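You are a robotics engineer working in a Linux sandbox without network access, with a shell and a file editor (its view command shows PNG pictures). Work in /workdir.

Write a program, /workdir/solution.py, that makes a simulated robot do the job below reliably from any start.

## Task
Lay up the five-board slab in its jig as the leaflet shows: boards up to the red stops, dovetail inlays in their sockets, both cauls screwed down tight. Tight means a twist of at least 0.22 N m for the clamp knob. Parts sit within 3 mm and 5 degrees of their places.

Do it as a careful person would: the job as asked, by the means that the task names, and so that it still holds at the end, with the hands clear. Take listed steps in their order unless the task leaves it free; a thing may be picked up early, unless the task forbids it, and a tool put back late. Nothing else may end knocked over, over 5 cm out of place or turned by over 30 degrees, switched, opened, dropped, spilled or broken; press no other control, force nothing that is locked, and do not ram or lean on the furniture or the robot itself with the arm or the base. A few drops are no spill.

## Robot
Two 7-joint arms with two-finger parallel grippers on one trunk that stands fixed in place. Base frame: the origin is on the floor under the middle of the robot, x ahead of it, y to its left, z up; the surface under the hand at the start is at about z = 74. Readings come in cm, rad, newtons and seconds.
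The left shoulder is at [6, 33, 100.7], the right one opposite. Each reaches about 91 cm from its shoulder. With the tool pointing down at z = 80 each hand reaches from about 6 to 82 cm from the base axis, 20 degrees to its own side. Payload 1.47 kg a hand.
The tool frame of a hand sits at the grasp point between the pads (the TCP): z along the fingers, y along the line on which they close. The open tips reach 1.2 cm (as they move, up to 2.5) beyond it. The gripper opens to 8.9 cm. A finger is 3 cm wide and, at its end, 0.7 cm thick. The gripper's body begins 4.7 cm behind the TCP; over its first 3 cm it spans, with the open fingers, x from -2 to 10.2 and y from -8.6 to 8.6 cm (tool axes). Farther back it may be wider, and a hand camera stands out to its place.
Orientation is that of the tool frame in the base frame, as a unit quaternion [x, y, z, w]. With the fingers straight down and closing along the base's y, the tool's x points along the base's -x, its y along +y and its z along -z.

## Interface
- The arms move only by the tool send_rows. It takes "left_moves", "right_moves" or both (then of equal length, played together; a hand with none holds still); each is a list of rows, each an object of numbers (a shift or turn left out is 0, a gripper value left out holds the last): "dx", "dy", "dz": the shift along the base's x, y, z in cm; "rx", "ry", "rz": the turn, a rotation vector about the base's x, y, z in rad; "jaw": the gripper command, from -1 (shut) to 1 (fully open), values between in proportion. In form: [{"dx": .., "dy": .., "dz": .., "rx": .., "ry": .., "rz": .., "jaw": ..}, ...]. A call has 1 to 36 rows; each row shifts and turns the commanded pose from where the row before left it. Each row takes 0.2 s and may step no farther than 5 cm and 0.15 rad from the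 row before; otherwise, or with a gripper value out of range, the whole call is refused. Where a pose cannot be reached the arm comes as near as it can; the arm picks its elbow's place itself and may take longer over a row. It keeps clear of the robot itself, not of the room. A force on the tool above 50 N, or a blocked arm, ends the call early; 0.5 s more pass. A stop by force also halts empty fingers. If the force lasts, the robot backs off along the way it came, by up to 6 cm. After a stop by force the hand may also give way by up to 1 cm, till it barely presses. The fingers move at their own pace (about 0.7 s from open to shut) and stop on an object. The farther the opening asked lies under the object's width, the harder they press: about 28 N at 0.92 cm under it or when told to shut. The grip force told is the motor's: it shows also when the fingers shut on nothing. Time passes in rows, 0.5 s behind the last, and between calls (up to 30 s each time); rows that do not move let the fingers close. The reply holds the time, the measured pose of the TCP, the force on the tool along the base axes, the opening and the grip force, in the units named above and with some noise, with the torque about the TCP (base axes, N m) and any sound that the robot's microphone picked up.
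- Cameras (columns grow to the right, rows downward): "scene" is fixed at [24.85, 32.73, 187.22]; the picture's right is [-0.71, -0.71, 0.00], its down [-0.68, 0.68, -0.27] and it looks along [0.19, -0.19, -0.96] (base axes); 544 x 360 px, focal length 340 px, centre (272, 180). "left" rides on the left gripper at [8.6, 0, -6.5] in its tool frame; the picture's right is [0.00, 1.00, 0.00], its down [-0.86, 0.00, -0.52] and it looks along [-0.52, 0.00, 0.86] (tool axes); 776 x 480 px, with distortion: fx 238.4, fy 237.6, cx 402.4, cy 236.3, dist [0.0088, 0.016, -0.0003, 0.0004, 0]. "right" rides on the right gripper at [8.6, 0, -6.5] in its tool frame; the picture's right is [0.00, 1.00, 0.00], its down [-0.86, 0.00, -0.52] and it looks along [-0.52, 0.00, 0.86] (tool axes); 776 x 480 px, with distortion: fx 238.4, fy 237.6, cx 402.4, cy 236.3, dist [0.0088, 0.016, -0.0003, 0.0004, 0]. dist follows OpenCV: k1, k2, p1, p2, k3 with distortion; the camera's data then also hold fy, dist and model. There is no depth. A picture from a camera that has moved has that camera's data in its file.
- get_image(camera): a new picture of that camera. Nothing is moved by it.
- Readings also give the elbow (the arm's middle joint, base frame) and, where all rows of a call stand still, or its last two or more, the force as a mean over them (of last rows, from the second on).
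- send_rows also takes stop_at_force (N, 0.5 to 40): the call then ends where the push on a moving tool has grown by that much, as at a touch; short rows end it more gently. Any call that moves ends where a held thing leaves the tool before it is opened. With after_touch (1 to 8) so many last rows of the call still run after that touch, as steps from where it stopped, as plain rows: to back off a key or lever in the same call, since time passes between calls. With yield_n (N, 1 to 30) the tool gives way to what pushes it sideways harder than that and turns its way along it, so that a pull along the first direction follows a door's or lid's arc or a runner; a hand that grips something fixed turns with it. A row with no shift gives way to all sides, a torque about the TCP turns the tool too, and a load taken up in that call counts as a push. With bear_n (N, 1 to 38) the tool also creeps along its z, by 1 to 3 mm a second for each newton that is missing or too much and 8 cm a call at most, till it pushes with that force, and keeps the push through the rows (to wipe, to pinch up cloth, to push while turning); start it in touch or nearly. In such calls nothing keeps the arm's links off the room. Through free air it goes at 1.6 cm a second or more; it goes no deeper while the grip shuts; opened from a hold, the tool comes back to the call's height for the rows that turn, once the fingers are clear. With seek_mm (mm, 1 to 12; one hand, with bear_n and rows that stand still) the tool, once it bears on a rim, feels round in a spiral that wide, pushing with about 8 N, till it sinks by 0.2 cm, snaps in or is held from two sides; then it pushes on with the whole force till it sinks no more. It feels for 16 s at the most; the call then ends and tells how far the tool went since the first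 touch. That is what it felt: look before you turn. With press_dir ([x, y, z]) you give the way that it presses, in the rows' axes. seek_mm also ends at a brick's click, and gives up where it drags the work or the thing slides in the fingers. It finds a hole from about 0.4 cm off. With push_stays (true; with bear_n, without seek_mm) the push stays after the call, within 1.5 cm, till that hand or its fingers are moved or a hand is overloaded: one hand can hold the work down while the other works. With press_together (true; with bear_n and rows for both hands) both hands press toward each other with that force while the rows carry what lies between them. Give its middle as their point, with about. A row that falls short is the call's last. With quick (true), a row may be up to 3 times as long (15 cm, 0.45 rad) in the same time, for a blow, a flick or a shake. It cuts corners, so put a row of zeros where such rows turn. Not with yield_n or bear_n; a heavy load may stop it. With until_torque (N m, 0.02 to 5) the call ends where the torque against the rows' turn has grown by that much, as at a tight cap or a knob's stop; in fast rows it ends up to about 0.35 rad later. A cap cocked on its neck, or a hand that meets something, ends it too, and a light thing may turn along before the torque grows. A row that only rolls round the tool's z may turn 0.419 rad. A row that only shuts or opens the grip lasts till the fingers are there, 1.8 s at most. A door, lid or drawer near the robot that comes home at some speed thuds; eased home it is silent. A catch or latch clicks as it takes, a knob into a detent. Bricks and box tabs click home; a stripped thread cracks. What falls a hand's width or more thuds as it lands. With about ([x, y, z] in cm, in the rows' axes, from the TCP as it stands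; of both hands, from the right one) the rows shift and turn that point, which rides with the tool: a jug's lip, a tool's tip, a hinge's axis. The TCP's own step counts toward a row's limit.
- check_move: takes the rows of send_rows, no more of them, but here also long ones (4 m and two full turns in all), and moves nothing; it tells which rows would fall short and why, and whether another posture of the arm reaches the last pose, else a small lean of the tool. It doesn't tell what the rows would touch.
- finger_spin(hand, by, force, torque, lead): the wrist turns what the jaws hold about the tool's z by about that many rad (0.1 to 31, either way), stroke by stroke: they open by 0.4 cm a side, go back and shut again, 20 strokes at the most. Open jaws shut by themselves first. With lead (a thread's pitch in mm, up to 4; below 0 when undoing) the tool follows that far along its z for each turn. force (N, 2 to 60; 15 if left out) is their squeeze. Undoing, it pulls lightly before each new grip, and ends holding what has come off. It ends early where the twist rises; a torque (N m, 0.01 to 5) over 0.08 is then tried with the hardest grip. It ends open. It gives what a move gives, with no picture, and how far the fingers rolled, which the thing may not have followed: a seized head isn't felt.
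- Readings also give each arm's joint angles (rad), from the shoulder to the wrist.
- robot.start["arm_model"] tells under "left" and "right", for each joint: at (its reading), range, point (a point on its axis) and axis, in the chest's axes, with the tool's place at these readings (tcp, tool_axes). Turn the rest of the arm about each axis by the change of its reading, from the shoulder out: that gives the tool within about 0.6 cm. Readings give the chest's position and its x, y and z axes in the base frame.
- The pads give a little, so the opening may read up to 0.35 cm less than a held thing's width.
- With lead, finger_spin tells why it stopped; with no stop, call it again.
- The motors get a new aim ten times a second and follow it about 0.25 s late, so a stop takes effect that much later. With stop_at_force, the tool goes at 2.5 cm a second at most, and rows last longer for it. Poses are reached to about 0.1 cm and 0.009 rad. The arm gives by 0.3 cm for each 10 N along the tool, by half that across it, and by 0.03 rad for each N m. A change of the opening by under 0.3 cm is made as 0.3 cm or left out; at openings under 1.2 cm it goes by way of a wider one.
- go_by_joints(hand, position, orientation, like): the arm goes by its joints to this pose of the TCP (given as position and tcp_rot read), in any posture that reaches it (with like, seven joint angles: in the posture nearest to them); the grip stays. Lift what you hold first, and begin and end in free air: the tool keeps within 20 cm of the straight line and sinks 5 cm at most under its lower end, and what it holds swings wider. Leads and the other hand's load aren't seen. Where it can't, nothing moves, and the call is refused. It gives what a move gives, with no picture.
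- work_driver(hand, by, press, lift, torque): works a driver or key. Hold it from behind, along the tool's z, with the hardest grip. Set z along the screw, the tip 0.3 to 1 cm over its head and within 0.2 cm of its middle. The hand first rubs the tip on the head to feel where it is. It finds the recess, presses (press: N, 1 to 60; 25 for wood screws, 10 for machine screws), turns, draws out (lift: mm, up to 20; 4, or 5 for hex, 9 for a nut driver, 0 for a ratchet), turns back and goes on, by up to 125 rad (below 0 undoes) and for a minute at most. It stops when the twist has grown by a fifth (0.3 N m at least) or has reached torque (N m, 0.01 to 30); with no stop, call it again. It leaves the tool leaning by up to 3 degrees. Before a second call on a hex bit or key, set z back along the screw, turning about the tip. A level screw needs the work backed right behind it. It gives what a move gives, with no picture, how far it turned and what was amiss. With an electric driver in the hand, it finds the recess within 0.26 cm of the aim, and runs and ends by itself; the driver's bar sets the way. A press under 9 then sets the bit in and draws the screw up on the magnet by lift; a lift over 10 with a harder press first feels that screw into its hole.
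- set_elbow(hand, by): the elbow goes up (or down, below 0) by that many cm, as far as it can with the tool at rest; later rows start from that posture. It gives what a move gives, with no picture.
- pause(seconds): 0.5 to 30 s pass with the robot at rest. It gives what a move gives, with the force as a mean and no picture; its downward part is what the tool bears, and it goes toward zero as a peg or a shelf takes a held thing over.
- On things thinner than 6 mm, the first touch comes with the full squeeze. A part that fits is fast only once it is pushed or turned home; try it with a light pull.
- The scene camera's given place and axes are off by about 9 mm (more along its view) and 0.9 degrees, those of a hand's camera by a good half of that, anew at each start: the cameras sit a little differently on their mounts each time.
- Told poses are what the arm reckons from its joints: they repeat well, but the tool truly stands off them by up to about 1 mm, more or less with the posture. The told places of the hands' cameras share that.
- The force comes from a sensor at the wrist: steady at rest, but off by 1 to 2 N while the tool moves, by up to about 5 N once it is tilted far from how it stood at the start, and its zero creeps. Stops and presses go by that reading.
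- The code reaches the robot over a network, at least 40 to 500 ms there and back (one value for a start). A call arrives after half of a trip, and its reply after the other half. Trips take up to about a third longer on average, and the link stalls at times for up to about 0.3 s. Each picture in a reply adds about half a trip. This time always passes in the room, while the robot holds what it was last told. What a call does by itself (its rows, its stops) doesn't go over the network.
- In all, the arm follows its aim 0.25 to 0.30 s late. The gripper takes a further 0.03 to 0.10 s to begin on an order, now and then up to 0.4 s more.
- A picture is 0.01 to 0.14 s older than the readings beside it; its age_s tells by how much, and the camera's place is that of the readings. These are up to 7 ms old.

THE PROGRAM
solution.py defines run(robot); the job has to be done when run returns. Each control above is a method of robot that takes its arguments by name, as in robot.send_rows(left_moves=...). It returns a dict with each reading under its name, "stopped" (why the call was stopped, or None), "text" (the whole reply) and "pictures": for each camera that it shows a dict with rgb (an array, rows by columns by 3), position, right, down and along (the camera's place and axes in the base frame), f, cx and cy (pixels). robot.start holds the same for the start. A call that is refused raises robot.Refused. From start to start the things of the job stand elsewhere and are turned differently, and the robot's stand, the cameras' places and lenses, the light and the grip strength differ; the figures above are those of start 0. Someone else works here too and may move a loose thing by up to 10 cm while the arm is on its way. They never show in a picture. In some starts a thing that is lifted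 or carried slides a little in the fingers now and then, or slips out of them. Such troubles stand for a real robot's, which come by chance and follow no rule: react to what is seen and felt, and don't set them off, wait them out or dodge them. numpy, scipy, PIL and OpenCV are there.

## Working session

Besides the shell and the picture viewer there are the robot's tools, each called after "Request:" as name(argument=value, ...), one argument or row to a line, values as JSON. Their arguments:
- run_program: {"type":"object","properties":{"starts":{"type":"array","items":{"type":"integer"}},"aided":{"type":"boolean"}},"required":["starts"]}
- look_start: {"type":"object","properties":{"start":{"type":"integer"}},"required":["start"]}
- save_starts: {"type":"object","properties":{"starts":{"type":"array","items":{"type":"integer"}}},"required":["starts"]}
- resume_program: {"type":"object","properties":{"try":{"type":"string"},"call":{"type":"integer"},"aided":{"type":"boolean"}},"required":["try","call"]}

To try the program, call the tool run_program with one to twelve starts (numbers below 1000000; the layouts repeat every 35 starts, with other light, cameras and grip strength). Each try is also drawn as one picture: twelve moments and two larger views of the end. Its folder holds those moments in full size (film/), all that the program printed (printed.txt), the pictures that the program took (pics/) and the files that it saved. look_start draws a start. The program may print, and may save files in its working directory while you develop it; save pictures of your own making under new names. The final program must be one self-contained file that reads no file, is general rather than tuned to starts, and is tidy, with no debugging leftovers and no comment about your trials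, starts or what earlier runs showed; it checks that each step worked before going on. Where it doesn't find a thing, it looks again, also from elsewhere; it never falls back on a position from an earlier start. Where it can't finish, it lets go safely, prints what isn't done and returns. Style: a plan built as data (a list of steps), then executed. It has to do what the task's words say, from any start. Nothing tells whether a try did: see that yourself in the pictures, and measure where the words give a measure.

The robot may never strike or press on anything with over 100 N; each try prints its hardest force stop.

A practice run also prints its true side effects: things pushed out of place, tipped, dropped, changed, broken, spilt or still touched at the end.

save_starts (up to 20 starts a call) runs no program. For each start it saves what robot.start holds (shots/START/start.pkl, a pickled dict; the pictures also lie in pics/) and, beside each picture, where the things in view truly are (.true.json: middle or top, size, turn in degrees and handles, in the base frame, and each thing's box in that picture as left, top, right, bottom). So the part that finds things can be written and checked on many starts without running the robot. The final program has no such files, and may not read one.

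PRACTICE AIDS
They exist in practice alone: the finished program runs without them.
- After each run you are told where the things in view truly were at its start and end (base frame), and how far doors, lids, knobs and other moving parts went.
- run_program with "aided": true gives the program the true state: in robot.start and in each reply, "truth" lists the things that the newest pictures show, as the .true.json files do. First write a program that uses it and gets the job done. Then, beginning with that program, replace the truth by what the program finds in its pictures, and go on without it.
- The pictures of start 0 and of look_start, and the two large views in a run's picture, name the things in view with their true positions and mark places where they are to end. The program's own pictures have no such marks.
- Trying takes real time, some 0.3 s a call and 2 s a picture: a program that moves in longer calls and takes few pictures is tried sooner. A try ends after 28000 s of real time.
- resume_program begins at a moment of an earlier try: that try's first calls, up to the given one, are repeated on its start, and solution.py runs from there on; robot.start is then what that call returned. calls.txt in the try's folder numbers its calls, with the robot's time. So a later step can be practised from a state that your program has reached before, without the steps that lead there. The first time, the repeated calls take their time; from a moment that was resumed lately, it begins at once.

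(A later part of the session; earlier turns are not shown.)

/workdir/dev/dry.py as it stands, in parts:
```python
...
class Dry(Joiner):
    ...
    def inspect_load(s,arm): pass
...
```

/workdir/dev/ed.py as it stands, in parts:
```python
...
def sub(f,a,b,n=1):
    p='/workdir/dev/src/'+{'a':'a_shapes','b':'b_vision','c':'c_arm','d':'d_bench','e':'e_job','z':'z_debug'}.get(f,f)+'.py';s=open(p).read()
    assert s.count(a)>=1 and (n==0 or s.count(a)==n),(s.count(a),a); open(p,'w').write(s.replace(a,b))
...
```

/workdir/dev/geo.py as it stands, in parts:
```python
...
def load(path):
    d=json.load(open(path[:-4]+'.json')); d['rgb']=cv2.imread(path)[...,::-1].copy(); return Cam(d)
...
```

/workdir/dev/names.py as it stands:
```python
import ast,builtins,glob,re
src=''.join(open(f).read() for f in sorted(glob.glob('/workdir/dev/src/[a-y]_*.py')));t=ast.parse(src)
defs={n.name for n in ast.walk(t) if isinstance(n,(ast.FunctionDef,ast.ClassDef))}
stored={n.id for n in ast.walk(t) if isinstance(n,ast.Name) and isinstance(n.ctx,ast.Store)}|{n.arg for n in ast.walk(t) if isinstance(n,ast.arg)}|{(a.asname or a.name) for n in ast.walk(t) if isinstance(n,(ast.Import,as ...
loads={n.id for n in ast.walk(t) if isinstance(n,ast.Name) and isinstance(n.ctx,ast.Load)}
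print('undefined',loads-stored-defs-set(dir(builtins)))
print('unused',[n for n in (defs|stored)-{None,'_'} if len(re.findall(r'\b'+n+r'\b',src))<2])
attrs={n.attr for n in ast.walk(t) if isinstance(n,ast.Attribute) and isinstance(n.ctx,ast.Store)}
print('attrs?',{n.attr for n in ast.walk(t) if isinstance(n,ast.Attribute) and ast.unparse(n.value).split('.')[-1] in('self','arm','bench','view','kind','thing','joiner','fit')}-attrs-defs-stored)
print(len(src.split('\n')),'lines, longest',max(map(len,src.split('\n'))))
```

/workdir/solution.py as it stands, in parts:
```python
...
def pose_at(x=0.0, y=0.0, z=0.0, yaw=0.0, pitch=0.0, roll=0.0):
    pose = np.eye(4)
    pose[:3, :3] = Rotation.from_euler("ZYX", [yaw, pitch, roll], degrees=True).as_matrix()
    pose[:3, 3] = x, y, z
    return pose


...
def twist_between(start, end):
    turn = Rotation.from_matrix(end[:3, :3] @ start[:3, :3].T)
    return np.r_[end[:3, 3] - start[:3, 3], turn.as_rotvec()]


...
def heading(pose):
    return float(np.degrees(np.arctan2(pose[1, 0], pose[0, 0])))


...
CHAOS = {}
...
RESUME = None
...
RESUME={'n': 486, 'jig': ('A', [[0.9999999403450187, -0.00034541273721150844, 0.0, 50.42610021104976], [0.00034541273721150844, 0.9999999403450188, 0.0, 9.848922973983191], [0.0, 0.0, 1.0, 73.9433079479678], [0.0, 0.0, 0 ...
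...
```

```bash
cd /workdir && wc -l dev/src/* && grep -n "^def \|^class \|    def " dev/src/e_job.py && grep -n "def work_in" -A75 dev/src/e_job.py
```

```text
   318 dev/src/a_shapes.py
   397 dev/src/b_vision.py
   255 dev/src/c_arm.py
   367 dev/src/d_bench.py
   706 dev/src/e_job.py
   121 dev/src/z_debug.py
  2164 total
9:def board_place(index):
13:class Joiner:
16:    def __init__(self, robot):
26:    def park(self, arm):
34:    def go(self, arm, target):
42:    def look(self, arms, points, yaws=None):
53:    def area(self, x0, x1, y0, y1, z=0.0):
56:    def nearest_arms(self, point):
59:    def find_fixtures(self):
76:    def calibrate(self, name):
105:    def survey(self, kinds=tuple(STOCK)):
118:    def look_round(self, kind, spot, half, least_merit):
129:    def hunt(self, kind, near, patches):
145:    def find_lost(self):
150:    def loose_parts(self, kind, place):
163:    def look_closely(self, arm, thing, yaw):
173:    def pick(self, arm, thing, grip):
201:    def unjam(self, arm, caul, grip):
210:    def miss(self, thing, complaint):
214:    def inspect_load(self, arm, exact=True):
216:        def fit_near(guess, span):
219:        def merit(fit):
243:    def carry(self, arm, pose):
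253:    def release(self, arm, spare=0.9):
261:    def set_down(self, arm, pose):
271:    def set_aside(self, arm, target):
277:    def put_down(self, arm):
282:    def drag_nearer(self, thing):
309:    def slide_clear(self, thing):
324:    def regrip(self, thing, goals):
336:    def fetch(self, kind, place):
355:    def push(self, x, y, direction, travel):
377:    def look_at_slab(self, yaws=None):
381:    def measure_boards(self, boards):
393:    def offset(self, board):
397:    def laid_boards(self):
400:    def lay_board(self, index):
419:    def square_boards(self, most_step):
434:    def take_aim(self, arm, over):
445:    def work_in(self, arm, rim, spots, probe, depth):
450:        def sunk():
481:    def leave_at(self, arm, goal):
489:    def set_inlay(self, joint, y):
515:    def free_knobs(self):
529:    def aim_at_studs(self, arm, goal):
538:    def fit_caul(self, y):
548:    def start_knob(self, x, y):
562:    def turn_knob(self, knob, most, rate, torque):
591:    def tighten(self, y):
602:    def inspect_slab(self):
604:        def is_in_doubt(part):
620:    def recover(self):
637:    def give_up(self):
650:    def finish(self):
659:class Step:
666:def make_plan():
686:def perform(joiner, step):
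699:def run(robot):
445:    def work_in(self, arm, rim, spots, probe, depth):
446-        """Lower the load from its pose at a rim to a depth under that, feeling round where its given spots catch.
447-
448-        Each spot goes round its own spiral, which starts anew wherever it has gone in without the others.
449-        """
450-        def sunk():
451-            return rim[2, 3] - apply(arm.tool @ arm.load_pose, spots)[:, 2]
452-
453-        small, facing = arm.load.kind.small, pose_at(yaw=heading(arm.aim))
454-        margin, across = (0.3, 0.2) if small else (0.9, 0.5)
455-        levers = apply(rim, spots) - rim[:3, 3]
456-        centres, misses = np.zeros_like(levers), np.zeros(len(spots))
457-        for trial in range(20):
458-            spirals = np.c_[0.32 * np.cos(2.4 * misses), across * np.sin(2.4 * misses), np.zeros(len(spots))]
459-            asides = centres + apply(facing, spirals * np.sqrt(misses / 19)[:, None])
460-            turn = np.cross(levers, asides).sum(axis=0) / max(np.sum(levers ** 2), 1)
461-            start = twisted(rim, np.r_[asides.mean(axis=0), turn])
462-            tool = start @ inverse(arm.load_pose)
463-            arm.move(raised(tool, margin), pace=1)
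464-            arm.settle(raised(tool, margin), apply(arm.load_pose, spots), 0.04 * len(spots))
465-            arm.follow(arm.route([raised(arm.aim, tool[2, 3] - probe - arm.aim[2, 3])], 0.2))
466-            if not small:
467-                self.inspect_load(arm)
468-            free = sunk() > 0.55 * probe
469-            entered = free.all()
470-            if entered and depth > probe:
471-                arm.feel(raised(arm.aim, probe - depth - 0.9), 7, 0.2)
472-            if entered and sunk().min() > depth - 0.4:
473-                return
474-            free &= ~entered
475-            centres[free], misses = asides[free], np.where(free, 0, misses + 1)
476-            arm.move(raised(start, margin + 0.3 + entered) @ inverse(arm.load_pose), pace=0.5)
477-            if entered or trial % 4 == 3 or not small:
478-                self.inspect_load(arm)
479-        raise Trouble(f"the {arm.load.kind.name} catches and does not go in")
480-
481-    def leave_at(self, arm, goal):
482-        """Let go of the load in its place, and see that it lies there."""
483-        thing = self.release(arm)
484-        fit = fit_edges([arm.picture()], thing.kind.shape, goal, search_span(0.6, 0.6), others=self.bench.others(thing))
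485-        if fit.support < 0.45 or distance(fit.pose, goal) > (0.3 if thing.kind.small else 0.6):
486-            self.miss(thing, f"the {thing.kind.name} is not seen in its place")
487-        thing.pose, thing.placed = goal, True
488-
489-    def set_inlay(self, joint, y):
490-        bench = self.bench
491-        socket = pose_at(STOP_X - (joint + 1) * BOARD_WIDTH, y + FENCE_Y - BOARD_LENGTH / 2, SLAB_TOP - SOCKET_DEPTH)
492-        if bench.in_place(INLAY, bench.jig @ socket):
493-            return
494-        if self.snagged:  # a socket takes its inlay only while its halves are flush
495-            self.snagged = False
496-            self.square_boards(0.25)
497-        arm, goal = self.fetch(INLAY, bench.jig @ socket)
498-        view, load = self.take_aim(arm, raised(goal, SOCKET_DEPTH + 2.6))
499-        guesses = []
500-        for index in (joint, joint + 1):
501-            board, place = self.laid_boards()[index], bench.jig @ board_place(index)
502-            fit = fit_edges([view], board.kind.shape, place, search_span(0.4, 0.4, yaw=1),
503-                            others=[*bench.others(board), load], focus=goal[:3, 3])
504-            if fit.support < 0.4:
505-                raise Trouble("the socket is not clear in the picture")
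506-            guesses.append(fit.pose @ inverse(place) @ goal)
507-        goal = twisted(guesses[0], twist_between(*guesses) / 2)
508-        self.snagged = True
509-        self.work_in(arm, raised(goal, SOCKET_DEPTH), [(0, 0, 0)], 0.4, SOCKET_DEPTH)
510-        self.snagged = False
511-        self.leave_at(arm, goal)
512-
513-    # ---- cauls and knobs
514-
515-    def free_knobs(self):
516-        """Move into the open each knob that could not be taken straight from where it lies once the clamps are on."""
517-        bench = self.bench
518-        goals = [bench.jig @ pose_at(0, 0, STUD_TOP + HOVER, turn) for turn in range(0, 360, 45)]
519-        self.survey([KNOB])
520-        for _ in range(4):
```

```bash
cd /workdir && cat /tmp/inj.txt; echo; cat /tmp/tr.py; cat dev/ed.py; cat dev/res.sh; cat dev/build.sh
```

```text
_aim=Joiner.aim_at_studs; _errs=[(0,-.25,-.6),(.1,.15,-.7)]
def _a(s,arm,goal):
    g=_aim(s,arm,goal)
    if _errs:
        x,y,yaw=_errs.pop(0); L('INJECT',x,y,yaw); g=twisted(g,np.array([x,y,0,0,0,np.radians(yaw)]))
    return g
Joiner.aim_at_studs=_a
UNTIL=21

import re,sys
L=open(f'/workdir/runs/{sys.argv[1]}/log.txt').read().split('INJECT')
for part in L[1:]:
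    part=part.split(' > release')[0].split('\n');print('---')
    for i,l in enumerate(part):
        m=re.match(r'  #(\d+) t\S+ send_r [lr] (\d+) (stop_at=\d+ )?(\(.*?\)) F (\[.*?\]) Tz (\S+)',l)
        if m and (int(m[2])>=9 or m[3]):
            nxt=next((x for x in part[i+1:i+6] if 'inspect_load' in x or '!!' in x),'')
            print(m[1],m[3] or '',m[4],m[5],m[6],nxt[16:60] if not m[3] else '')
import re
def sub(f,a,b,n=1):
    p='/workdir/dev/src/'+{'a':'a_shapes','b':'b_vision','c':'c_arm','d':'d_bench','e':'e_job','z':'z_debug'}.get(f,f)+'.py';s=open(p).read()
    assert s.count(a)>=1 and (n==0 or s.count(a)==n),(s.count(a),a); open(p,'w').write(s.replace(a,b))
def fn(f,name,new):
    """replace a whole def (method or function)"""
    p='/workdir/dev/src/'+{'a':'a_shapes','b':'b_vision','c':'c_arm','d':'d_bench','e':'e_job','z':'z_debug'}.get(f,f)+'.py';L=open(p).read().split('\n')
    idx=[i for i,l in enumerate(L) if re.match(r'\s*def '+name+r'\(',l)];assert len(idx)==1,(name,idx);i=idx[0]
    ind=len(L[i])-len(L[i].lstrip());j=i+1
    while j<len(L) and (not L[j].strip() or len(L[j])-len(L[j].lstrip())>ind): j+=1
    k=j
    while not L[k-1].strip(): k-=1
    L[i:k if new.strip() else j]=new.strip('\n').split('\n') if new.strip() else [];open(p,'w').write('\n'.join(L))
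#!/bin/bash
# res.sh run step [extra]: build for resuming
d=$(ls -d /workdir/runs/$1* | head -1); f=$d/state$2.txt
/workdir/dev/build.sh "RESUME=$(cat $f)
$3"; python3 -c "
import numpy as np
print('$d', 'call', eval(open('$f').read())['n'])"
#!/bin/bash
# build.sh [final | "extra python lines"]
cd /workdir
if [ "$1" = final ]; then cat dev/src/[a-y]_*.py > solution.py; else cat dev/src/[a-z]_*.py > solution.py; echo "$1" >> solution.py; fi
python3 -m py_compile solution.py
```

```bash
cd /workdir && sed -n 160,282p dev/src/e_job.py; sed -n 434,444p dev/src/e_job.py; sed -n 526,706p dev/src/e_job.py
```

```text
            raise Trouble(f"no {kind.name} is in sight")
        return [thing for thing in things if thing.middle[2] > bench.level + 2 and thing.failures < 4] or things

    def look_closely(self, arm, thing, yaw):
        """Look at a thing and its neighbours, and tell whether it still lies where it was."""
        before = thing.pose
        yaws = [yaw + turn for turn in (0, 30, -30, 60, -60, 90, -90, 180)]
        view = self.look([arm], apply(thing.pose, thing.kind.shape.corners), yaws)
        self.bench.observe(view, before[:3, 3], 16)
        return thing in self.bench.things and is_near(before, thing.pose, 0.7)

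    # ---- taking and carrying

    def pick(self, arm, thing, grip):
        bench, kind, target = self.bench, thing.kind, thing.pose @ grip.tool
        opening = bench.opening_for(target, grip.width, thing, (*SPARES, 0.6))
        if not opening:
            raise Trouble(f"no room for the fingers at the {kind.name}")
        thing.grips_tried += (grip,)
        arm.jaws(opening)
        self.go(arm, backed(target, HOVER))
        if thing.failures < 3 and not bench.confirms(arm.picture(), thing):  # one hard to make out is left to the feel
            self.miss(thing, f"the {kind.name} is no longer where it was")
        if arm.feel(target, 5, 0.45) and distance(arm.tool, target) > 0.3:
            self.miss(thing, f"the fingers met something above the {kind.name}")
        arm.jaws(0)
        if arm.opening < 0.6 or (grip.exact and abs(arm.opening - grip.width + 0.1) > 0.4):
            self.miss(thing, f"the fingers missed the {kind.name}")
        offset = twist_between(inverse(grip.tool), inverse(arm.tool) @ thing.pose)
        arm.load, arm.load_pose = thing, twisted(inverse(grip.tool), offset * [1, 0, 1, 0, 1, 0])
        arm.taken_at, arm.dropped = target, False
        bench.things.remove(thing)
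        bottom = kind.heights(thing.pose).min() - bench.level
        if arm.feel(raised(target, max(HOVER, (STUD_TOP + 1 - bottom) * (kind is CAUL and bottom > 1))), 12, 0.5):
            arm.feel(target, 4)
            if kind is CAUL and bottom > 1:
                self.unjam(arm, thing.pose, grip)
            self.miss(self.release(arm), f"the {kind.name} is caught on something")
        if not kind.small:
            self.inspect_load(arm, grip.exact)

    def unjam(self, arm, caul, grip):
        """Swing a caul that is cocked on one stud off the top of the other, and lay it flat."""
        hole = min(apply(caul, [(-STUD_X, 0, 1), (STUD_X, 0, 1)]), key=lambda point: point[2])
        askew = wrap(heading(caul) - heading(self.bench.jig), 180)
        swung = pose_at(*hole, np.copysign(max(0, 5 - abs(askew)), askew)) @ shifted(caul, -hole)
        flat = CAUL.levelled(swung)
        flat = raised(flat, hole[2] - 1 - flat[2, 3])
        arm.follow(arm.route([swung @ grip.tool, flat @ grip.tool], 0.2), stop_at_force=12)

    def miss(self, thing, complaint):
        self.bench.lose(thing)
        raise Trouble(complaint)

    def inspect_load(self, arm, exact=True):
        """Measure how the part sits in the fingers now, and return the picture. In an exact grip it cannot roll."""
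        def fit_near(guess, span):
            return fit_edges([view], kind.shape, guess, span, np.array(slack), axes=tool[:3, :3])

        def merit(fit):
            return fit.support + 0.04 * (fit is fits[0])

        view, kind, tool = arm.picture(), arm.load.kind, arm.tool
        if kind.small:
            spans, slack, lenience = [search_span(y=0.1, z=0.9)], [0.005, 0.005, 0.3, 0.001, 0.001, 0.001], 0.28
        else:
            spans = [search_span(x=0.6 * wide, y=0.2, z=0.5 * wide, pitch=5 * wide) for wide in (0.4, 1, 2)]
            slack = [0.5, 0.1, 0.3, 0.015, 0.15, 0.015] if exact else [0.5, 0.3, 0.3, 0.1, 0.15, 0.1]
            lenience = 0 if exact else 0.12
        fits = [fit_near(tool @ arm.load_pose, span) for span in spans]
        if kind is CAUL and max(fits, key=merit).support < 0.85:  # it swivels easily between the pads
            swivels = [pose_at(z=2, pitch=pitch) @ pose_at(z=-2) for pitch in range(-18, 19)]
            fits += [fit_near(tool @ swivel @ arm.load_pose, search_span(x=0.3, z=0.3)) for swivel in swivels]
            for _ in range(2):
                fits += [fit_near(fit.pose, None) for fit in sorted(fits, key=merit)[-3:]]
        best = max(fits, key=merit)
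        if best.support < arm.load.least_support - lenience:
            raise Trouble(f"the {kind.name} is not clear in the fingers")
        slide = twist_between(arm.load_pose, inverse(tool) @ best.pose)
        possible = [0, 0, slide[2] > 0.2, 0, 0, 0] if kind.small else [1, 0, 1, 0, 1, 0]
        arm.load_pose = twisted(arm.load_pose, slide * possible)
        return view

    def carry(self, arm, pose):
        """Bring the load to a pose in free air, whatever it does in the fingers; return the last picture."""
        for _ in range(4):
            self.go(arm, pose @ inverse(arm.load_pose))
            view = self.inspect_load(arm)
            error = twist_between(arm.tool @ arm.load_pose, pose)
            if np.linalg.norm(error[:3]) < 0.5 and np.linalg.norm(error[3:]) < 0.05:
                return view
        raise Trouble(f"the {arm.load.kind.name} keeps moving in the fingers")

    def release(self, arm, spare=0.9):
        thing, arm.load = arm.load, None
        thing.pose = arm.tool @ arm.load_pose
        self.bench.things.append(thing)
        arm.jaws(arm.opening + spare)
        arm.move(backed(arm.aim, HOVER), pace=2)
        return thing

    def set_down(self, arm, pose):
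        """Set the load down exactly, with a new look at it if it touches too soon."""
        for _ in range(3):
            self.carry(arm, raised(pose, 3.2))
            target = pose @ inverse(arm.load_pose)
            arm.feel(raised(target, -0.3), 4)
            if arm.tool[2, 3] - target[2, 3] < 0.5:
                return self.release(arm)
        raise Trouble(f"the {arm.load.kind.name} met something on its way down")

    def set_aside(self, arm, target):
        """Lower the load by feel to where the tool is at about the target, and let go."""
        self.go(arm, raised(target, HOVER))
        arm.feel(raised(target, -0.8), 4, 0.4)
        return self.release(arm, 1.3)

    def put_down(self, arm):
        """Lower the load by feel right where it is, and let go."""
        arm.feel(raised(arm.aim, self.bench.level - arm.aim[2, 3]), 4, 0.5)
        return self.release(arm, 1.3)

    def drag_nearer(self, thing):
    def take_aim(self, arm, over):
        """Bring the load over its place, after a look past it at that; return the picture and the load as it hung."""
        tool = over @ inverse(arm.load_pose)
        away = -6 * tool[:3, 0] if arm.load.kind.small else 0.85 * (over - self.bench.jig)[:3, 3]
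        shifts = [share * away * [1, 1, 0] for share in (1, 0.5, 0)]
        shift = next((shift for shift in shifts if np.isfinite(arm.strain(shifted(tool, shift)))), shifts[-1])
        view = self.carry(arm, shifted(over, shift))
        load = Thing(arm.load.kind, arm.tool @ arm.load_pose)
        arm.move(over @ inverse(arm.load_pose))
        return view, load

                    self.slide_clear(knob)
                self.find_lost()

    def aim_at_studs(self, arm, goal):
        """Bring the load over the studs, and return its goal as this arm has it; the load may hide most of the jig."""
        bench = self.bench
        view, load = self.take_aim(arm, raised(goal, bench.level + STUD_TOP + 1.8 - goal[2, 3]))
        fit = fit_edges([view], JIG.shape, arm.jig, slack=CALIBRATED, others=[*bench.things[1:], load],
                        focus=goal[:3, 3] if load.kind.small else None)
        jig = fit.pose if fit.support > 0.4 and fit.seen > 0.06 else arm.jig
        return jig @ inverse(bench.jig) @ goal

    def fit_caul(self, y):
        place = self.bench.jig @ pose_at(0, y, SLAB_TOP)
        if self.bench.in_place(CAUL, place):
            return
        arm, goal = self.fetch(CAUL, place)
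        goal = self.aim_at_studs(arm, goal)
        depth = STUD_TOP - SLAB_TOP
        self.work_in(arm, raised(goal, depth), [(-STUD_X, 0, 0), (STUD_X, 0, 0)], 0.7, depth)
        self.leave_at(arm, goal)

    def start_knob(self, x, y):
        """Set a knob on its stud and run it down till it stands just over the caul."""
        bench = self.bench
        knob = bench.in_place(KNOB, bench.jig @ pose_at(x, y, CAUL_TOP), THREAD_TOP + 0.2 - CAUL_TOP)
        if not knob:
            arm, goal = self.fetch(KNOB, bench.jig @ pose_at(x, y, STUD_TOP))
            self.work_in(arm, self.aim_at_studs(arm, goal), [(0, 0, 0)], LEAD_IN, LEAD_IN)
            knob = self.release(arm, 1.2)
            knob.pose, knob.placed = pose_at(*knob.pose[:2, 3], bench.level + THREAD_TOP, heading(knob.pose)), True
        turns = (knob.pose[2, 3] - bench.level - CAUL_TOP - 0.15) / THREAD_PITCH
        if turns > 0.2:
            self.turn_knob(knob, 45 * round(8 * turns), 0.4, SNUG)
        return knob

    def turn_knob(self, knob, most, rate, torque):
        """Turn a knob clockwise, stroke by stroke, by an angle or till it holds a torque; tell whether it does."""
        arm, grip, stroke = self.bench.stroke_for(self.nearest_arms(knob.pose[:3, 3]), knob)
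        self.go(arm, raised(knob.pose @ grip.tool, HOVER))
        arm.jaws(KNOB_WIDTH + 1.2)
        tight = False
        while most > 0 and not tight:
            start, centre, angle = knob.pose @ grip.tool, knob.pose[:3, 3], min(stroke, most)
            arm.move(start, pace=1.5)
            idle = arm.twist(centre)
            arm.jaws(0)
            if abs(arm.opening - KNOB_WIDTH) > 0.35:
                self.miss(knob, "the knob is not on its stud")
            if arm.turn(-angle, centre, rate, until_torque=0.75 * torque):
                for _ in range(12):
                    arm.turn(-0.7, centre, rate)
                    tight = arm.twist(centre) - idle > torque
                    if tight:
                        break
                angle = (heading(start) - heading(arm.tool) + 10) % 360 - 10
            arm.jaws(KNOB_WIDTH + 1.2)
            most -= max(angle, 5)
            sunk = min(THREAD_PITCH * angle / 360, centre[2] - self.bench.level - CAUL_TOP)
            knob.pose = knob.pose @ pose_at(z=-sunk, yaw=-wrap(angle, 45))
            if most > 0 and not tight:
                arm.turn(angle, centre, 0.4)
        arm.move(raised(arm.aim, HOVER), pace=2)
        return tight

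    def tighten(self, y):
        """Tighten a caul's two knobs by turns, since one alone would lever the caul off the slab."""
        knobs = [self.start_knob(x, y) for x in (-STUD_X, STUD_X)]
        torques, stage = (SNUG, SNUG, TIGHT, TIGHT, TIGHT), 0
        for count, knob in enumerate(knobs * 16):
            share = 1.0 if count < 18 else 0.75  # a weak grip slips short of the full margin
            stage = stage + 1 if self.turn_knob(knob, 90, 0.07, share * torques[stage]) else 0
            if stage == len(torques):
                return
        raise Trouble("the knobs do not get tight")

    def inspect_slab(self):
        """See that the clamping has left every part in its place; what is in doubt is looked at from other sides."""
        def is_in_doubt(part):
            fit = fit_edges([view], part.kind.shape, part.pose, search_span(0.5, 0.5, yaw=1), others=bench.others(part))
            return fit.seen > 0.4 and fit.support < (0.3 if part.kind is CAUL else 0.38)  # knobs hide a caul's ends

        bench = self.bench
        parts = [thing for thing in bench.things if thing.placed]
        for yaws in (None, *THREE_SIDES):
            with suppress(OutOfSight):
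                view = self.look_at_slab(yaws)
                parts = list(filter(is_in_doubt, parts))
            if not parts:
                return
        raise Trouble(f"the {parts[0].kind.name} is not seen in its place")

    # ---- setbacks

    def recover(self):
        """After a failed attempt: put back what is held, get the hands clear, and find what has gone astray."""
        bench = self.bench
        for arm in self.arms if self.upset else ():
            if arm.load and not arm.holding:
                arm.load.pose = arm.tool @ arm.load_pose
                bench.lose(arm.load)
                arm.load = None
            if not arm.load:
                arm.jaws(arm.opening + 1.2)
            arm.withdraw(min(arm.tool[2, 3] + HOVER, bench.level + 18))
            if arm.load:
                back, arm.taken_at = arm.taken_at, None  # the way back is tried once only
                bench.lose(self.put_down(arm) if back is None else self.set_aside(arm, back))
        self.upset = False
        self.find_lost()

    def give_up(self):
        """Leave nothing in the hands, and the hands clear of the work, as far as that can be done."""
        self.bench.lost = []
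        for arm in sorted(self.arms, key=lambda arm: not arm.load):
            with suppress(Trouble):
                if arm.load and arm.holding:
                    self.put_down(arm)
            arm.load = None
            with suppress(Trouble):
                arm.jaws(arm.opening + 1.2)
                arm.withdraw(self.bench.level + 16)
                self.park(arm)

    def finish(self):
        for arm in self.arms:
            self.park(arm)


# ---------------------------------------------------------------- the plan


@dataclass
class Step:
    what: str
    skill: str
    arguments: tuple = ()
    attempts: int = 10


def make_plan():
    """The leaflet's steps in their order: boards, inlays, cauls, knobs."""
    sides = {"left": RAIL_Y, "right": -RAIL_Y}
    plan = [Step("find the jig", "find_fixtures")]
    plan += [Step(f"calibrate the {name} camera", "calibrate", (name,)) for name in SHOULDERS]
    plan += [Step("find the parts", "survey")]
    plan += [Step(f"lay the {colour} board", "lay_board", (index,)) for index, colour in enumerate(BOARDS)]
    plan += [Step("push the boards up to the stops", "square_boards", (0.1,))]
    plan += [Step(f"set inlay {number + 1} between {BOARDS[joint]} and {BOARDS[joint + 1]}", "set_inlay", (joint, y))
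             for joint, sockets in enumerate(JOINTS) for number, y in enumerate(sockets)]
    plan += [Step("push the slab up to the stops", "square_boards", (0.25,))]
    plan += [Step("move the knobs into the open", "free_knobs")]
    plan += [Step(f"fit the {side} caul", "fit_caul", (y,)) for side, y in sides.items()]
    for side, y in sides.items():
        plan += [Step(f"run down the {end} {side} knob", "start_knob", (x, y))
                 for end, x in (("far", STUD_X), ("near", -STUD_X))]
        plan += [Step(f"tighten the {side} knobs", "tighten", (y,))]
    return plan + [Step("check the slab", "inspect_slab", attempts=2), Step("clear the hands", "finish")]


def perform(joiner, step):
    """Try a step till it has worked, and tell whether it has."""
    for _ in range(step.attempts):
        try:
            joiner.recover()
            getattr(joiner, step.skill)(*step.arguments)
            return True
        except Trouble as trouble:
            print(f"{step.what}: {trouble}")
            joiner.upset = True
    return False


def run(robot):
    joiner, plan = Joiner(robot), make_plan()
    for number, step in enumerate(plan):
        if not perform(joiner, step):
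            joiner.give_up()
            print("Not done: " + "; ".join(rest.what for rest in plan[number:]))
            return
    print("The slab is laid up and clamped.")
```

```bash
cd /workdir && cat dev/src/c_arm.py; python3 /tmp/tr.py 037_start217
```

```text
# ---------------------------------------------------------------- the arms

SHOULDERS = {"left": np.array([6.0, 33.0, 100.7]), "right": np.array([6.0, -33.0, 100.7])}
UPPER_ARM, FOREARM, WRIST_OFFSET, TOOL_LENGTH = 29.77, 35.12, 7.6, 24.7
POINT_DOWN = pose_at(roll=180)
HOVER = 4.5


class Trouble(Exception):
    """An attempt did not go as planned; the step may be tried again."""


class OutOfSight(Trouble):
    """A place cannot be looked at as asked; nothing has moved."""


def tool_pose(position, yaw, swing=(0, 0, 0)):
    """A tool that points down with its camera toward the yaw, then swung by a level rotation vector."""
    return twisted(pose_at(*position, yaw) @ POINT_DOWN, np.r_[0, 0, 0, swing])


def yaw_and_swing(tool):
    axis = np.cross([0, 0, -1], tool[:3, 2])
    swing = axis / (np.linalg.norm(axis) + 1e-12) * np.arctan2(np.linalg.norm(axis), -tool[2, 2])
    return heading(twisted(tool, np.r_[0, 0, 0, -swing])), swing


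def tips_at(x, y, z, opening, yaw, tilt=0.0, lean=0.0):
    """The tool pose that puts the middle of the finger tips at a point; tilt points them toward the camera's side."""
    return pose_at(x, y, z, yaw, -tilt, lean) @ pose_at(z=tip_reach(opening)) @ POINT_DOWN


def backed(tool, way):
    """The tool drawn up in the plane between its fingers."""
    up = np.array([0, 0, 1]) - tool[2, 1] * tool[:3, 1]
    return shifted(tool, way * up / np.linalg.norm(up))


@lru_cache(maxsize=None)
def hand_balls(opening):
    """The hand as balls (x, y, z, radius) in the tool frame."""
    tip, pad = tip_reach(opening), opening / 2
    knee = (np.interp(opening, [0, 5.3, MAX_OPENING], [4.2, 6.4, 7.7]),
            np.interp(opening, [0, MAX_OPENING], [-4.5, -6.5]))
    half = [(x, pad + radius, tip - back, radius)
            for back, radius in ((0.3, 0.37), (1.1, 0.6), (2.0, 0.62), (3.0, 0.62))
            for x in np.linspace(radius - 1.55, 1.55 - radius, 5)]
    half += [(0, *spot, 1.15) for spot in np.linspace((pad + 0.8, tip - 4.6), knee, 4)]
    half += [(x, y, z, 1.5) for x in (-1.2, 1.2) for y in (0.8, 2.4, 4.0) for z in (-5.8, -9)]
    half += [(-4.5, 0.6, -8.8, 1.6), (-4.5, 0.6, -11, 1.6), (9.4, 0, -8, 2.2), (6, 0, -10.7, 1.3)]
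    half += [(0, 0.8, -back, 4.6) for back in (13, 18, 23, 28)]
    return np.vstack([half, np.multiply(half, [1, -1, 1, 1])])


def hand_bottom(tool, opening):
    balls = hand_balls(round(opening, 1))
    return np.min(apply(tool, balls[:, :3])[:, 2] - balls[:, 3])


class Link:
    """The robot, with its newest readings."""

    def __init__(self, robot):
        self.robot, self.readings = robot, robot.start

    def call(self, control, **arguments):
        try:
            reply = getattr(self.robot, control)(**arguments)
        except self.robot.Refused as refusal:
            raise Trouble(f"{control} was refused: {refusal}") from refusal
        if "clock" in reply:
            self.readings = reply
        return reply


class Arm:
    """One arm. Rows are steps from the commanded pose, which is not told, so `aim` keeps track of it."""

    def __init__(self, link, name):
        self.link, self.name, self.shoulder = link, name, SHOULDERS[name]
        self.side = 1 if name == "left" else -1
        self.aim = self.tool
        self.mount = self.bench_tint = self.jig = None
        self.load = self.load_pose = self.taken_at = None
        self.dropped = False

    def reading(self, what):
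        return self.link.readings[f"{self.name}_{what}"]

    @property
    def tool(self):
        tool = pose_at(*self.reading("position"))
        tool[:3, :3] = Rotation.from_quat(self.reading("tcp_rot")).as_matrix()
        return tool

    @property
    def opening(self):
        return round(float(np.clip(self.reading("gripper_width"), 0, MAX_OPENING)), 2)

    @property
    def force(self):
        return np.array(self.link.readings.get(f"{self.name}_mean force", self.reading("force")))

    @property
    def holding(self):
        return not self.dropped and self.opening > 0.6

    def posture(self, tool):
        """For the arm in one plane with the tool: shoulder-to-wrist distance, wrist bend, last joint's roll."""
        reach = tool[:3, 3] - TOOL_LENGTH * tool[:3, 2] - self.shoulder
        x, y, down = reach @ tool[:3, :3]
        out = np.hypot(x, y) - WRIST_OFFSET
        stretch = np.hypot(out, down)
        fold = np.arccos(np.clip((stretch ** 2 + FOREARM ** 2 - UPPER_ARM ** 2) / (2 * stretch * FOREARM), -1, 1))
        return stretch, 77.25 - np.degrees(np.arctan2(down, out) + fold), np.degrees(np.arctan2(y, x))

    def crowds_trunk(self, tool):
        """Whether the hand or the wrist comes too near the trunk or the other shoulder."""
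        ends = apply(tool, [(0, 0, 0), (0, 0, -TOOL_LENGTH)])[:, :2]
        return ends[:, 0].min() < 14 or np.linalg.norm(ends - self.shoulder[:2] * [1, -1], axis=1).min() < 23

    def strain(self, tool):
        """How awkward a pose is for the arm; infinite where it is out of reach or near a dead spot."""
        stretch, bend, roll = self.posture(tool)
        least_bend = 12 if stretch < 54 else -18
        if not 17 < stretch < 64.0 or abs(roll) > 150 or bend < least_bend or self.crowds_trunk(tool):
            return np.inf
        return max(0, stretch - 61) / 3 + max(0, abs(roll) - 115) / 35 + max(0, 21 - stretch) / 4

    def effort(self, tool):
        """The strain of coming down to a pose."""
        return max(self.strain(tool), self.strain(backed(tool, HOVER)))

    def send(self, rows, **options):
        """Run the rows, and tell why the robot stopped early if it did."""
        stopped = self.link.call("send_rows", **{f"{self.name}_moves": rows}, **options)["stopped"]
        if stopped:
            self.aim = self.tool
            self.dropped |= "left the tool" in stopped
        return stopped

    def line(self, start, end, pace):
        """Poses, one a row, that ease from start to end without rolling the last joint through its stop."""
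        states = []
        for tool in (start, end):
            yaw, swing = yaw_and_swing(tool)
            roll = self.posture(tool)[2]
            if tool is self.aim:
                roll = np.degrees(self.side * self.reading("joint angles")[6])
            out = tool[:3, 3] - self.shoulder
            near = np.degrees(np.arctan2(out[1], out[0])) + roll
            states.append(np.r_[tool[:3, 3], np.radians(near + wrap(yaw - near)), swing])
        change = states[1] - states[0]
        if abs(wrap(np.degrees(change[3]))) < 15:
            change[3] = np.radians(wrap(np.degrees(change[3])))
        need = max(np.linalg.norm(change[:3]) / pace, (abs(change[3]) + np.linalg.norm(change[4:])) / 0.14)
        speeds = np.r_[0.3, 0.7, np.ones(int(np.ceil(need)) - 2), 0.7, 0.3] if need > 1 else np.ones(1)
        states = [states[0] + share * change for share in np.cumsum(speeds) / speeds.sum()]
        return [tool_pose(state[:3], np.degrees(state[3]), state[4:]) for state in states]

    def route(self, stations, pace):
        return [tool for start, end in zip([self.aim, *stations], stations) for tool in self.line(start, end, pace)]

    def rows(self, poses):
        return [dict(zip(("dx", "dy", "dz", "rx", "ry", "rz"), twist_between(start, end).tolist()))
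                for start, end in zip([self.aim, *poses], poses)]

    def follow(self, poses, **options):
        """Go through the poses, and tell why the robot stopped early if it did."""
        for first in range(0, len(poses), 36):
            batch = poses[first:first + 36]
            stopped = self.send(self.rows(batch), **options)
            short = distance(self.tool, batch[-1]) > 1.0
            self.aim = self.tool if stopped or short else batch[-1]
            if self.load and not self.holding:
                raise Trouble(f"the {self.load.kind.name} slipped out of the fingers")
            if stopped:
                return stopped
            if short:
                raise Trouble(f"the {self.name} arm fell short")
        return None

    def move(self, *stations, pace=4.0):
        """A move through free air."""
        stopped = self.follow(self.route(stations, min(pace, 2.5) if self.load else pace))
        if stopped:
            raise Trouble(stopped)
        error = twist_between(self.aim, self.tool)
        self.aim = twisted(self.aim, error * (0.3 if np.linalg.norm(error * [1, 1, 1, 15, 15, 15]) < 0.35 else 1))

    def feel(self, target, newtons, pace=0.3):
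        """Move toward the target till something pushes back, and tell whether something did."""
        return bool(self.follow(self.route([target], pace), stop_at_force=newtons))

    def withdraw(self, height):
        """Feel the way up to a height from wherever the hand has got stuck, giving way to what pushes it sideways."""
        for _ in range(16):
            rest = height - self.tool[2, 3]
            if rest > 0.5:
                give = np.clip(0.12 * (self.force - np.clip(self.force, -2, 2)), -0.5, 0.5) * [1, 1, 0]
                with suppress(Trouble):
                    self.feel(shifted(backed(self.aim, min(rest, 1.0)), give), 10, 0.5)
        self.send([{}, {}])
        self.aim = self.tool

    def settle(self, target, points, tolerance):
        """Trim the aim till the given points of the tool stand over their targets: the joints move in small steps."""
        for trial in range(9):
            errors = apply(self.tool, points) - apply(target, points)
            if np.linalg.norm(errors[:, :2], axis=1).max() < tolerance * (1 + trial / 8):
                return
            self.move(raised(target, 0.12 * (trial % 3)))

    def turn(self, angle, centre, rate, **options):
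        """Turn the tool about the upright through a point, at a rate (rad a row); tell why it stopped early."""
        if self.aim[2, 2] > -0.999:
            rate, options = min(rate, 0.14), {**options, "about": (centre - self.aim[:3, 3]).tolist()}
        else:
            centre = self.aim[:3, 3]
        count = int(np.ceil(abs(np.radians(angle)) / rate))
        stopped = self.send([{"rz": float(np.radians(angle)) / count}] * count, **options)
        if not stopped:
            self.aim = pose_at(*centre, angle) @ shifted(self.aim, -centre)
        return stopped

    def twist(self, centre):
        """The torque (N m) with which something resists a clockwise turn about the upright through a point."""
        return self.reading("wrist_torque")[2] + np.cross(self.tool[:3, 3] - centre, self.force)[2] / 100

    def jaws(self, opening):
        opening = min(opening, MAX_OPENING)
        if abs(opening - self.opening) > 0.15:
            self.send([{"jaw": 2 * opening / MAX_OPENING - 1}])

    @property
    def contortion(self):
        """How far the joints have wandered from the posture with the elbow up; from 1 on that matters."""
        joints = self.reading("joint angles")
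        return max(abs(joints[0]) / 1.8, abs(joints[2]) / 1.6, abs(joints[4]) / 1.3, 0.7 * (joints[5] < 0))

    def tidy(self):
        """Bring the elbow back up; the hand must be high above the bench."""
        out = self.tool[:3, 3] - self.shoulder
        like = [-self.side * np.arctan2(out[1], out[0]), 0, 0, self.reading("joint angles")[3], 0, 1,
                self.side * np.radians(self.posture(self.tool)[2])]
        self.link.call("go_by_joints", hand=self.name, position=self.reading("position"),
                       orientation=self.reading("tcp_rot"), like=[float(angle) for angle in like])
        self.aim = self.tool

    def picture(self):
        self.send([{}])
        picture = self.link.call("get_image", camera=self.name)["pictures"][self.name]
        return View(picture, self.tool, self.opening, self.mount, self.bench_tint)


---
507  (56.26 20.28 85.05|-0.3 -0.2 0.1) [-4.2, 1.3, 13.5] 0.0 (-5.74 -0.00 2.63|0.0 -0.7 0.0)
514  (56.18 20.38 84.67|-0.3 -1.1 0.0) [-4.8, 1.1, 9.4] 0.03 (-5.71 -0.00 2.80|0.0 1.2 0.0)
521  (56.26 20.20 84.81|-0.8 0.3 0.1) [-4.1, 0.0, 9.8] 0.02 (-5.71 -0.00 2.83|0.0 1.8 0.0)
528  (56.35 20.45 84.92|-0.3 1.9 -0.1) [-8.6, 1.7, 14.8] 0.02 (-5.71 -0.00 2.87|0.0 2.3 0.0)
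535  (56.24 20.29 84.34|-0.7 1.8 0.3) [0.0, 0.5, 3.4] 0.02 (-5.65 -0.00 3.19|0.0 6.0 0.0)
543  (56.49 20.22 84.85|-1.3 6.3 0.2) [-7.9, 1.6, 14.3] 0.0 (-5.60 -0.00 3.29|0.0 7.0 0.0)
550  (56.36 20.54 84.13|-0.2 6.5 -0.1) [-0.3, -0.1, 2.2] 0.01 (-5.51 -0.00 3.67|0.0 11.7 0.0)
557  (56.51 20.14 84.12|-1.3 11.6 0.1) [-0.1, 0.0, 1.9] 0.0 (-5.28 -0.00 4.16|0.0 16.9 0.0)
564  (56.86 20.42 84.64|-0.7 16.7 0.0) [-6.9, 1.4, 13.0] 0.02 (-5.28 -0.00 4.24|0.0 18.0 0.0)
571  (56.75 20.46 84.19|-0.7 17.9 0.1) [1.0, 0.0, 4.7] 0.01 (-5.19 -0.00 4.54|0.0 21.7 0.0)
578  (57.01 20.10 84.06|-1.4 24.0 -0.1) [-3.4, 0.8, 6.9] 0.03 (-4.85 -0.00 5.08|0.0 27.9 0.0)
588  (57.09 20.60 83.64|0.2 28.2 0.2) [-0.1, -0.2, -1.1] -0.01 (-4.83 -0.00 5.09|0.0 28.4 0.0)
591 stop_at=7  (57.12 20.60 81.83|0.2 28.2 0.2) [-0.5, 0.3, 0.4] -0.01 
592  (57.10 20.59 86.51|-0.5 28.5 -0.3) [-0.3, -0.1, -1.3] -0.01 (-4.82 -0.00 5.09|0.0 28.4 0.0)
596  (57.03 20.18 83.98|-1.2 28.1 0.1) [0.2, 0.3, 5.1] 0.02 (-5.13 -0.00 5.62|0.0 31.8 0.0)
604  (58.71 20.22 84.28|-1.1 35.4 0.2) [-20.5, 0.6, 10.4] 0.05 (-5.41 -0.00 6.48|0.0 36.4 0.0)
610 stop_at=10  (58.73 20.30 86.55|-1.0 35.4 0.2) [-12.5, -0.3, -3.5] 0.11 
611 stop_at=10  (58.53 20.34 87.75|-0.9 34.7 0.1) [-5.6, -0.4, -2.8] 0.12 
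612 stop_at=10  (58.29 20.38 88.94|-0.9 34.4 0.1) [-0.3, -0.1, -1.1] -0.01 
613 stop_at=10  (58.34 20.43 89.93|-0.9 34.4 0.1) [-0.3, 0.2, -1.1] 0.01 
615 stop_at=6  (42.19 19.92 89.96|-1.1 33.5 0.0) [-0.2, -0.1, -1.2] -0.01 
616 stop_at=6  (40.07 2.30 89.92|-4.9 13.5 -1.0) [0.1, -0.2, -1.3] 0.0 
617 stop_at=6  (43.43 -9.01 87.37|-7.0 0.6 -0.3) [-1.5, -0.3, 0.0] 0.05 
618 stop_at=6  (54.54 -9.03 81.08|-7.1 0.3 -0.1) [-0.3, 0.0, 0.2] -0.01 
619 stop_at=4  (54.53 -8.98 76.43|-7.1 0.3 -0.1) [0.1, -0.3, 0.6] 0.01 
---
651  (56.31 20.71 84.26|-0.6 -0.3 0.0) [-0.3, -0.1, 0.6] 0.01 (-5.81 0.00 2.47|180.0 3.0 0.0)
658  (56.27 20.70 85.10|-0.5 -3.3 0.1) [-7.6, 1.4, 14.4] 0.01 (-5.82 0.00 2.42|180.0 3.6 0.0)
665  (56.21 20.69 84.23|-0.0 -3.7 0.1) [-0.3, -0.6, -1.1] 0.04 (-5.84 0.00 2.41|180.0 3.6 0.0)
668 stop_at=7  (56.19 20.64 81.70|-0.0 -3.4 0.1) [0.0, -0.3, -0.1] 0.02 
```

```bash
cd /workdir && cat > /tmp/e1.py <<'EOF'
exec(open('/workdir/dev/ed.py').read())
sub('e','''        small, facing = arm.load.kind.small, pose_at(yaw=heading(arm.aim))
''','''        small, facing, first_hold = arm.load.kind.small, pose_at(yaw=heading(arm.aim)), arm.load_pose
''')
sub('e','''            if entered or trial % 4 == 3 or not small:
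                self.inspect_load(arm)
''','''            if entered or trial % 4 == 3 or not small:
                self.inspect_load(arm)
            if np.linalg.norm(twist_between(first_hold, arm.load_pose)[3:]) > 0.18:  # it needs a fresh grip
                break
''')
EOF
python3 /tmp/e1.py && cp -r dev/src /tmp/src_v10 && dev/build.sh final && python3 dev/names.py; awk 'length>120' solution.py; cp solution.py /tmp/solution_final_v10.py; wc solution.py; OMP_NUM_THREADS=1 timeout 500 python3 dev/dry.py 5 0.0 3 2>&1 | tail -5
```

```text
undefined set()
unused []
attrs? set()
2046 lines, longest 120
  2045  12893 104792 solution.py
3 ok ri ri [ ] k16/135 k24/90 8s
```

```bash
cd /workdir && cmp solution.py /tmp/solution_final_v10.py && echo same && grep -n "first_hold" solution.py && grep -c "INJECT\|RESUME\|CHAOS" solution.py; ls runs | tail -5
```

```text
same
1790:        small, facing, first_hold = arm.load.kind.small, pose_at(yaw=heading(arm.aim)), arm.load_pose
1816:            if np.linalg.norm(twist_between(first_hold, arm.load_pose)[3:]) > 0.18:  # it needs a fresh grip
0
034_start24
034_start27
035_start217
036_start217
037_start217
```

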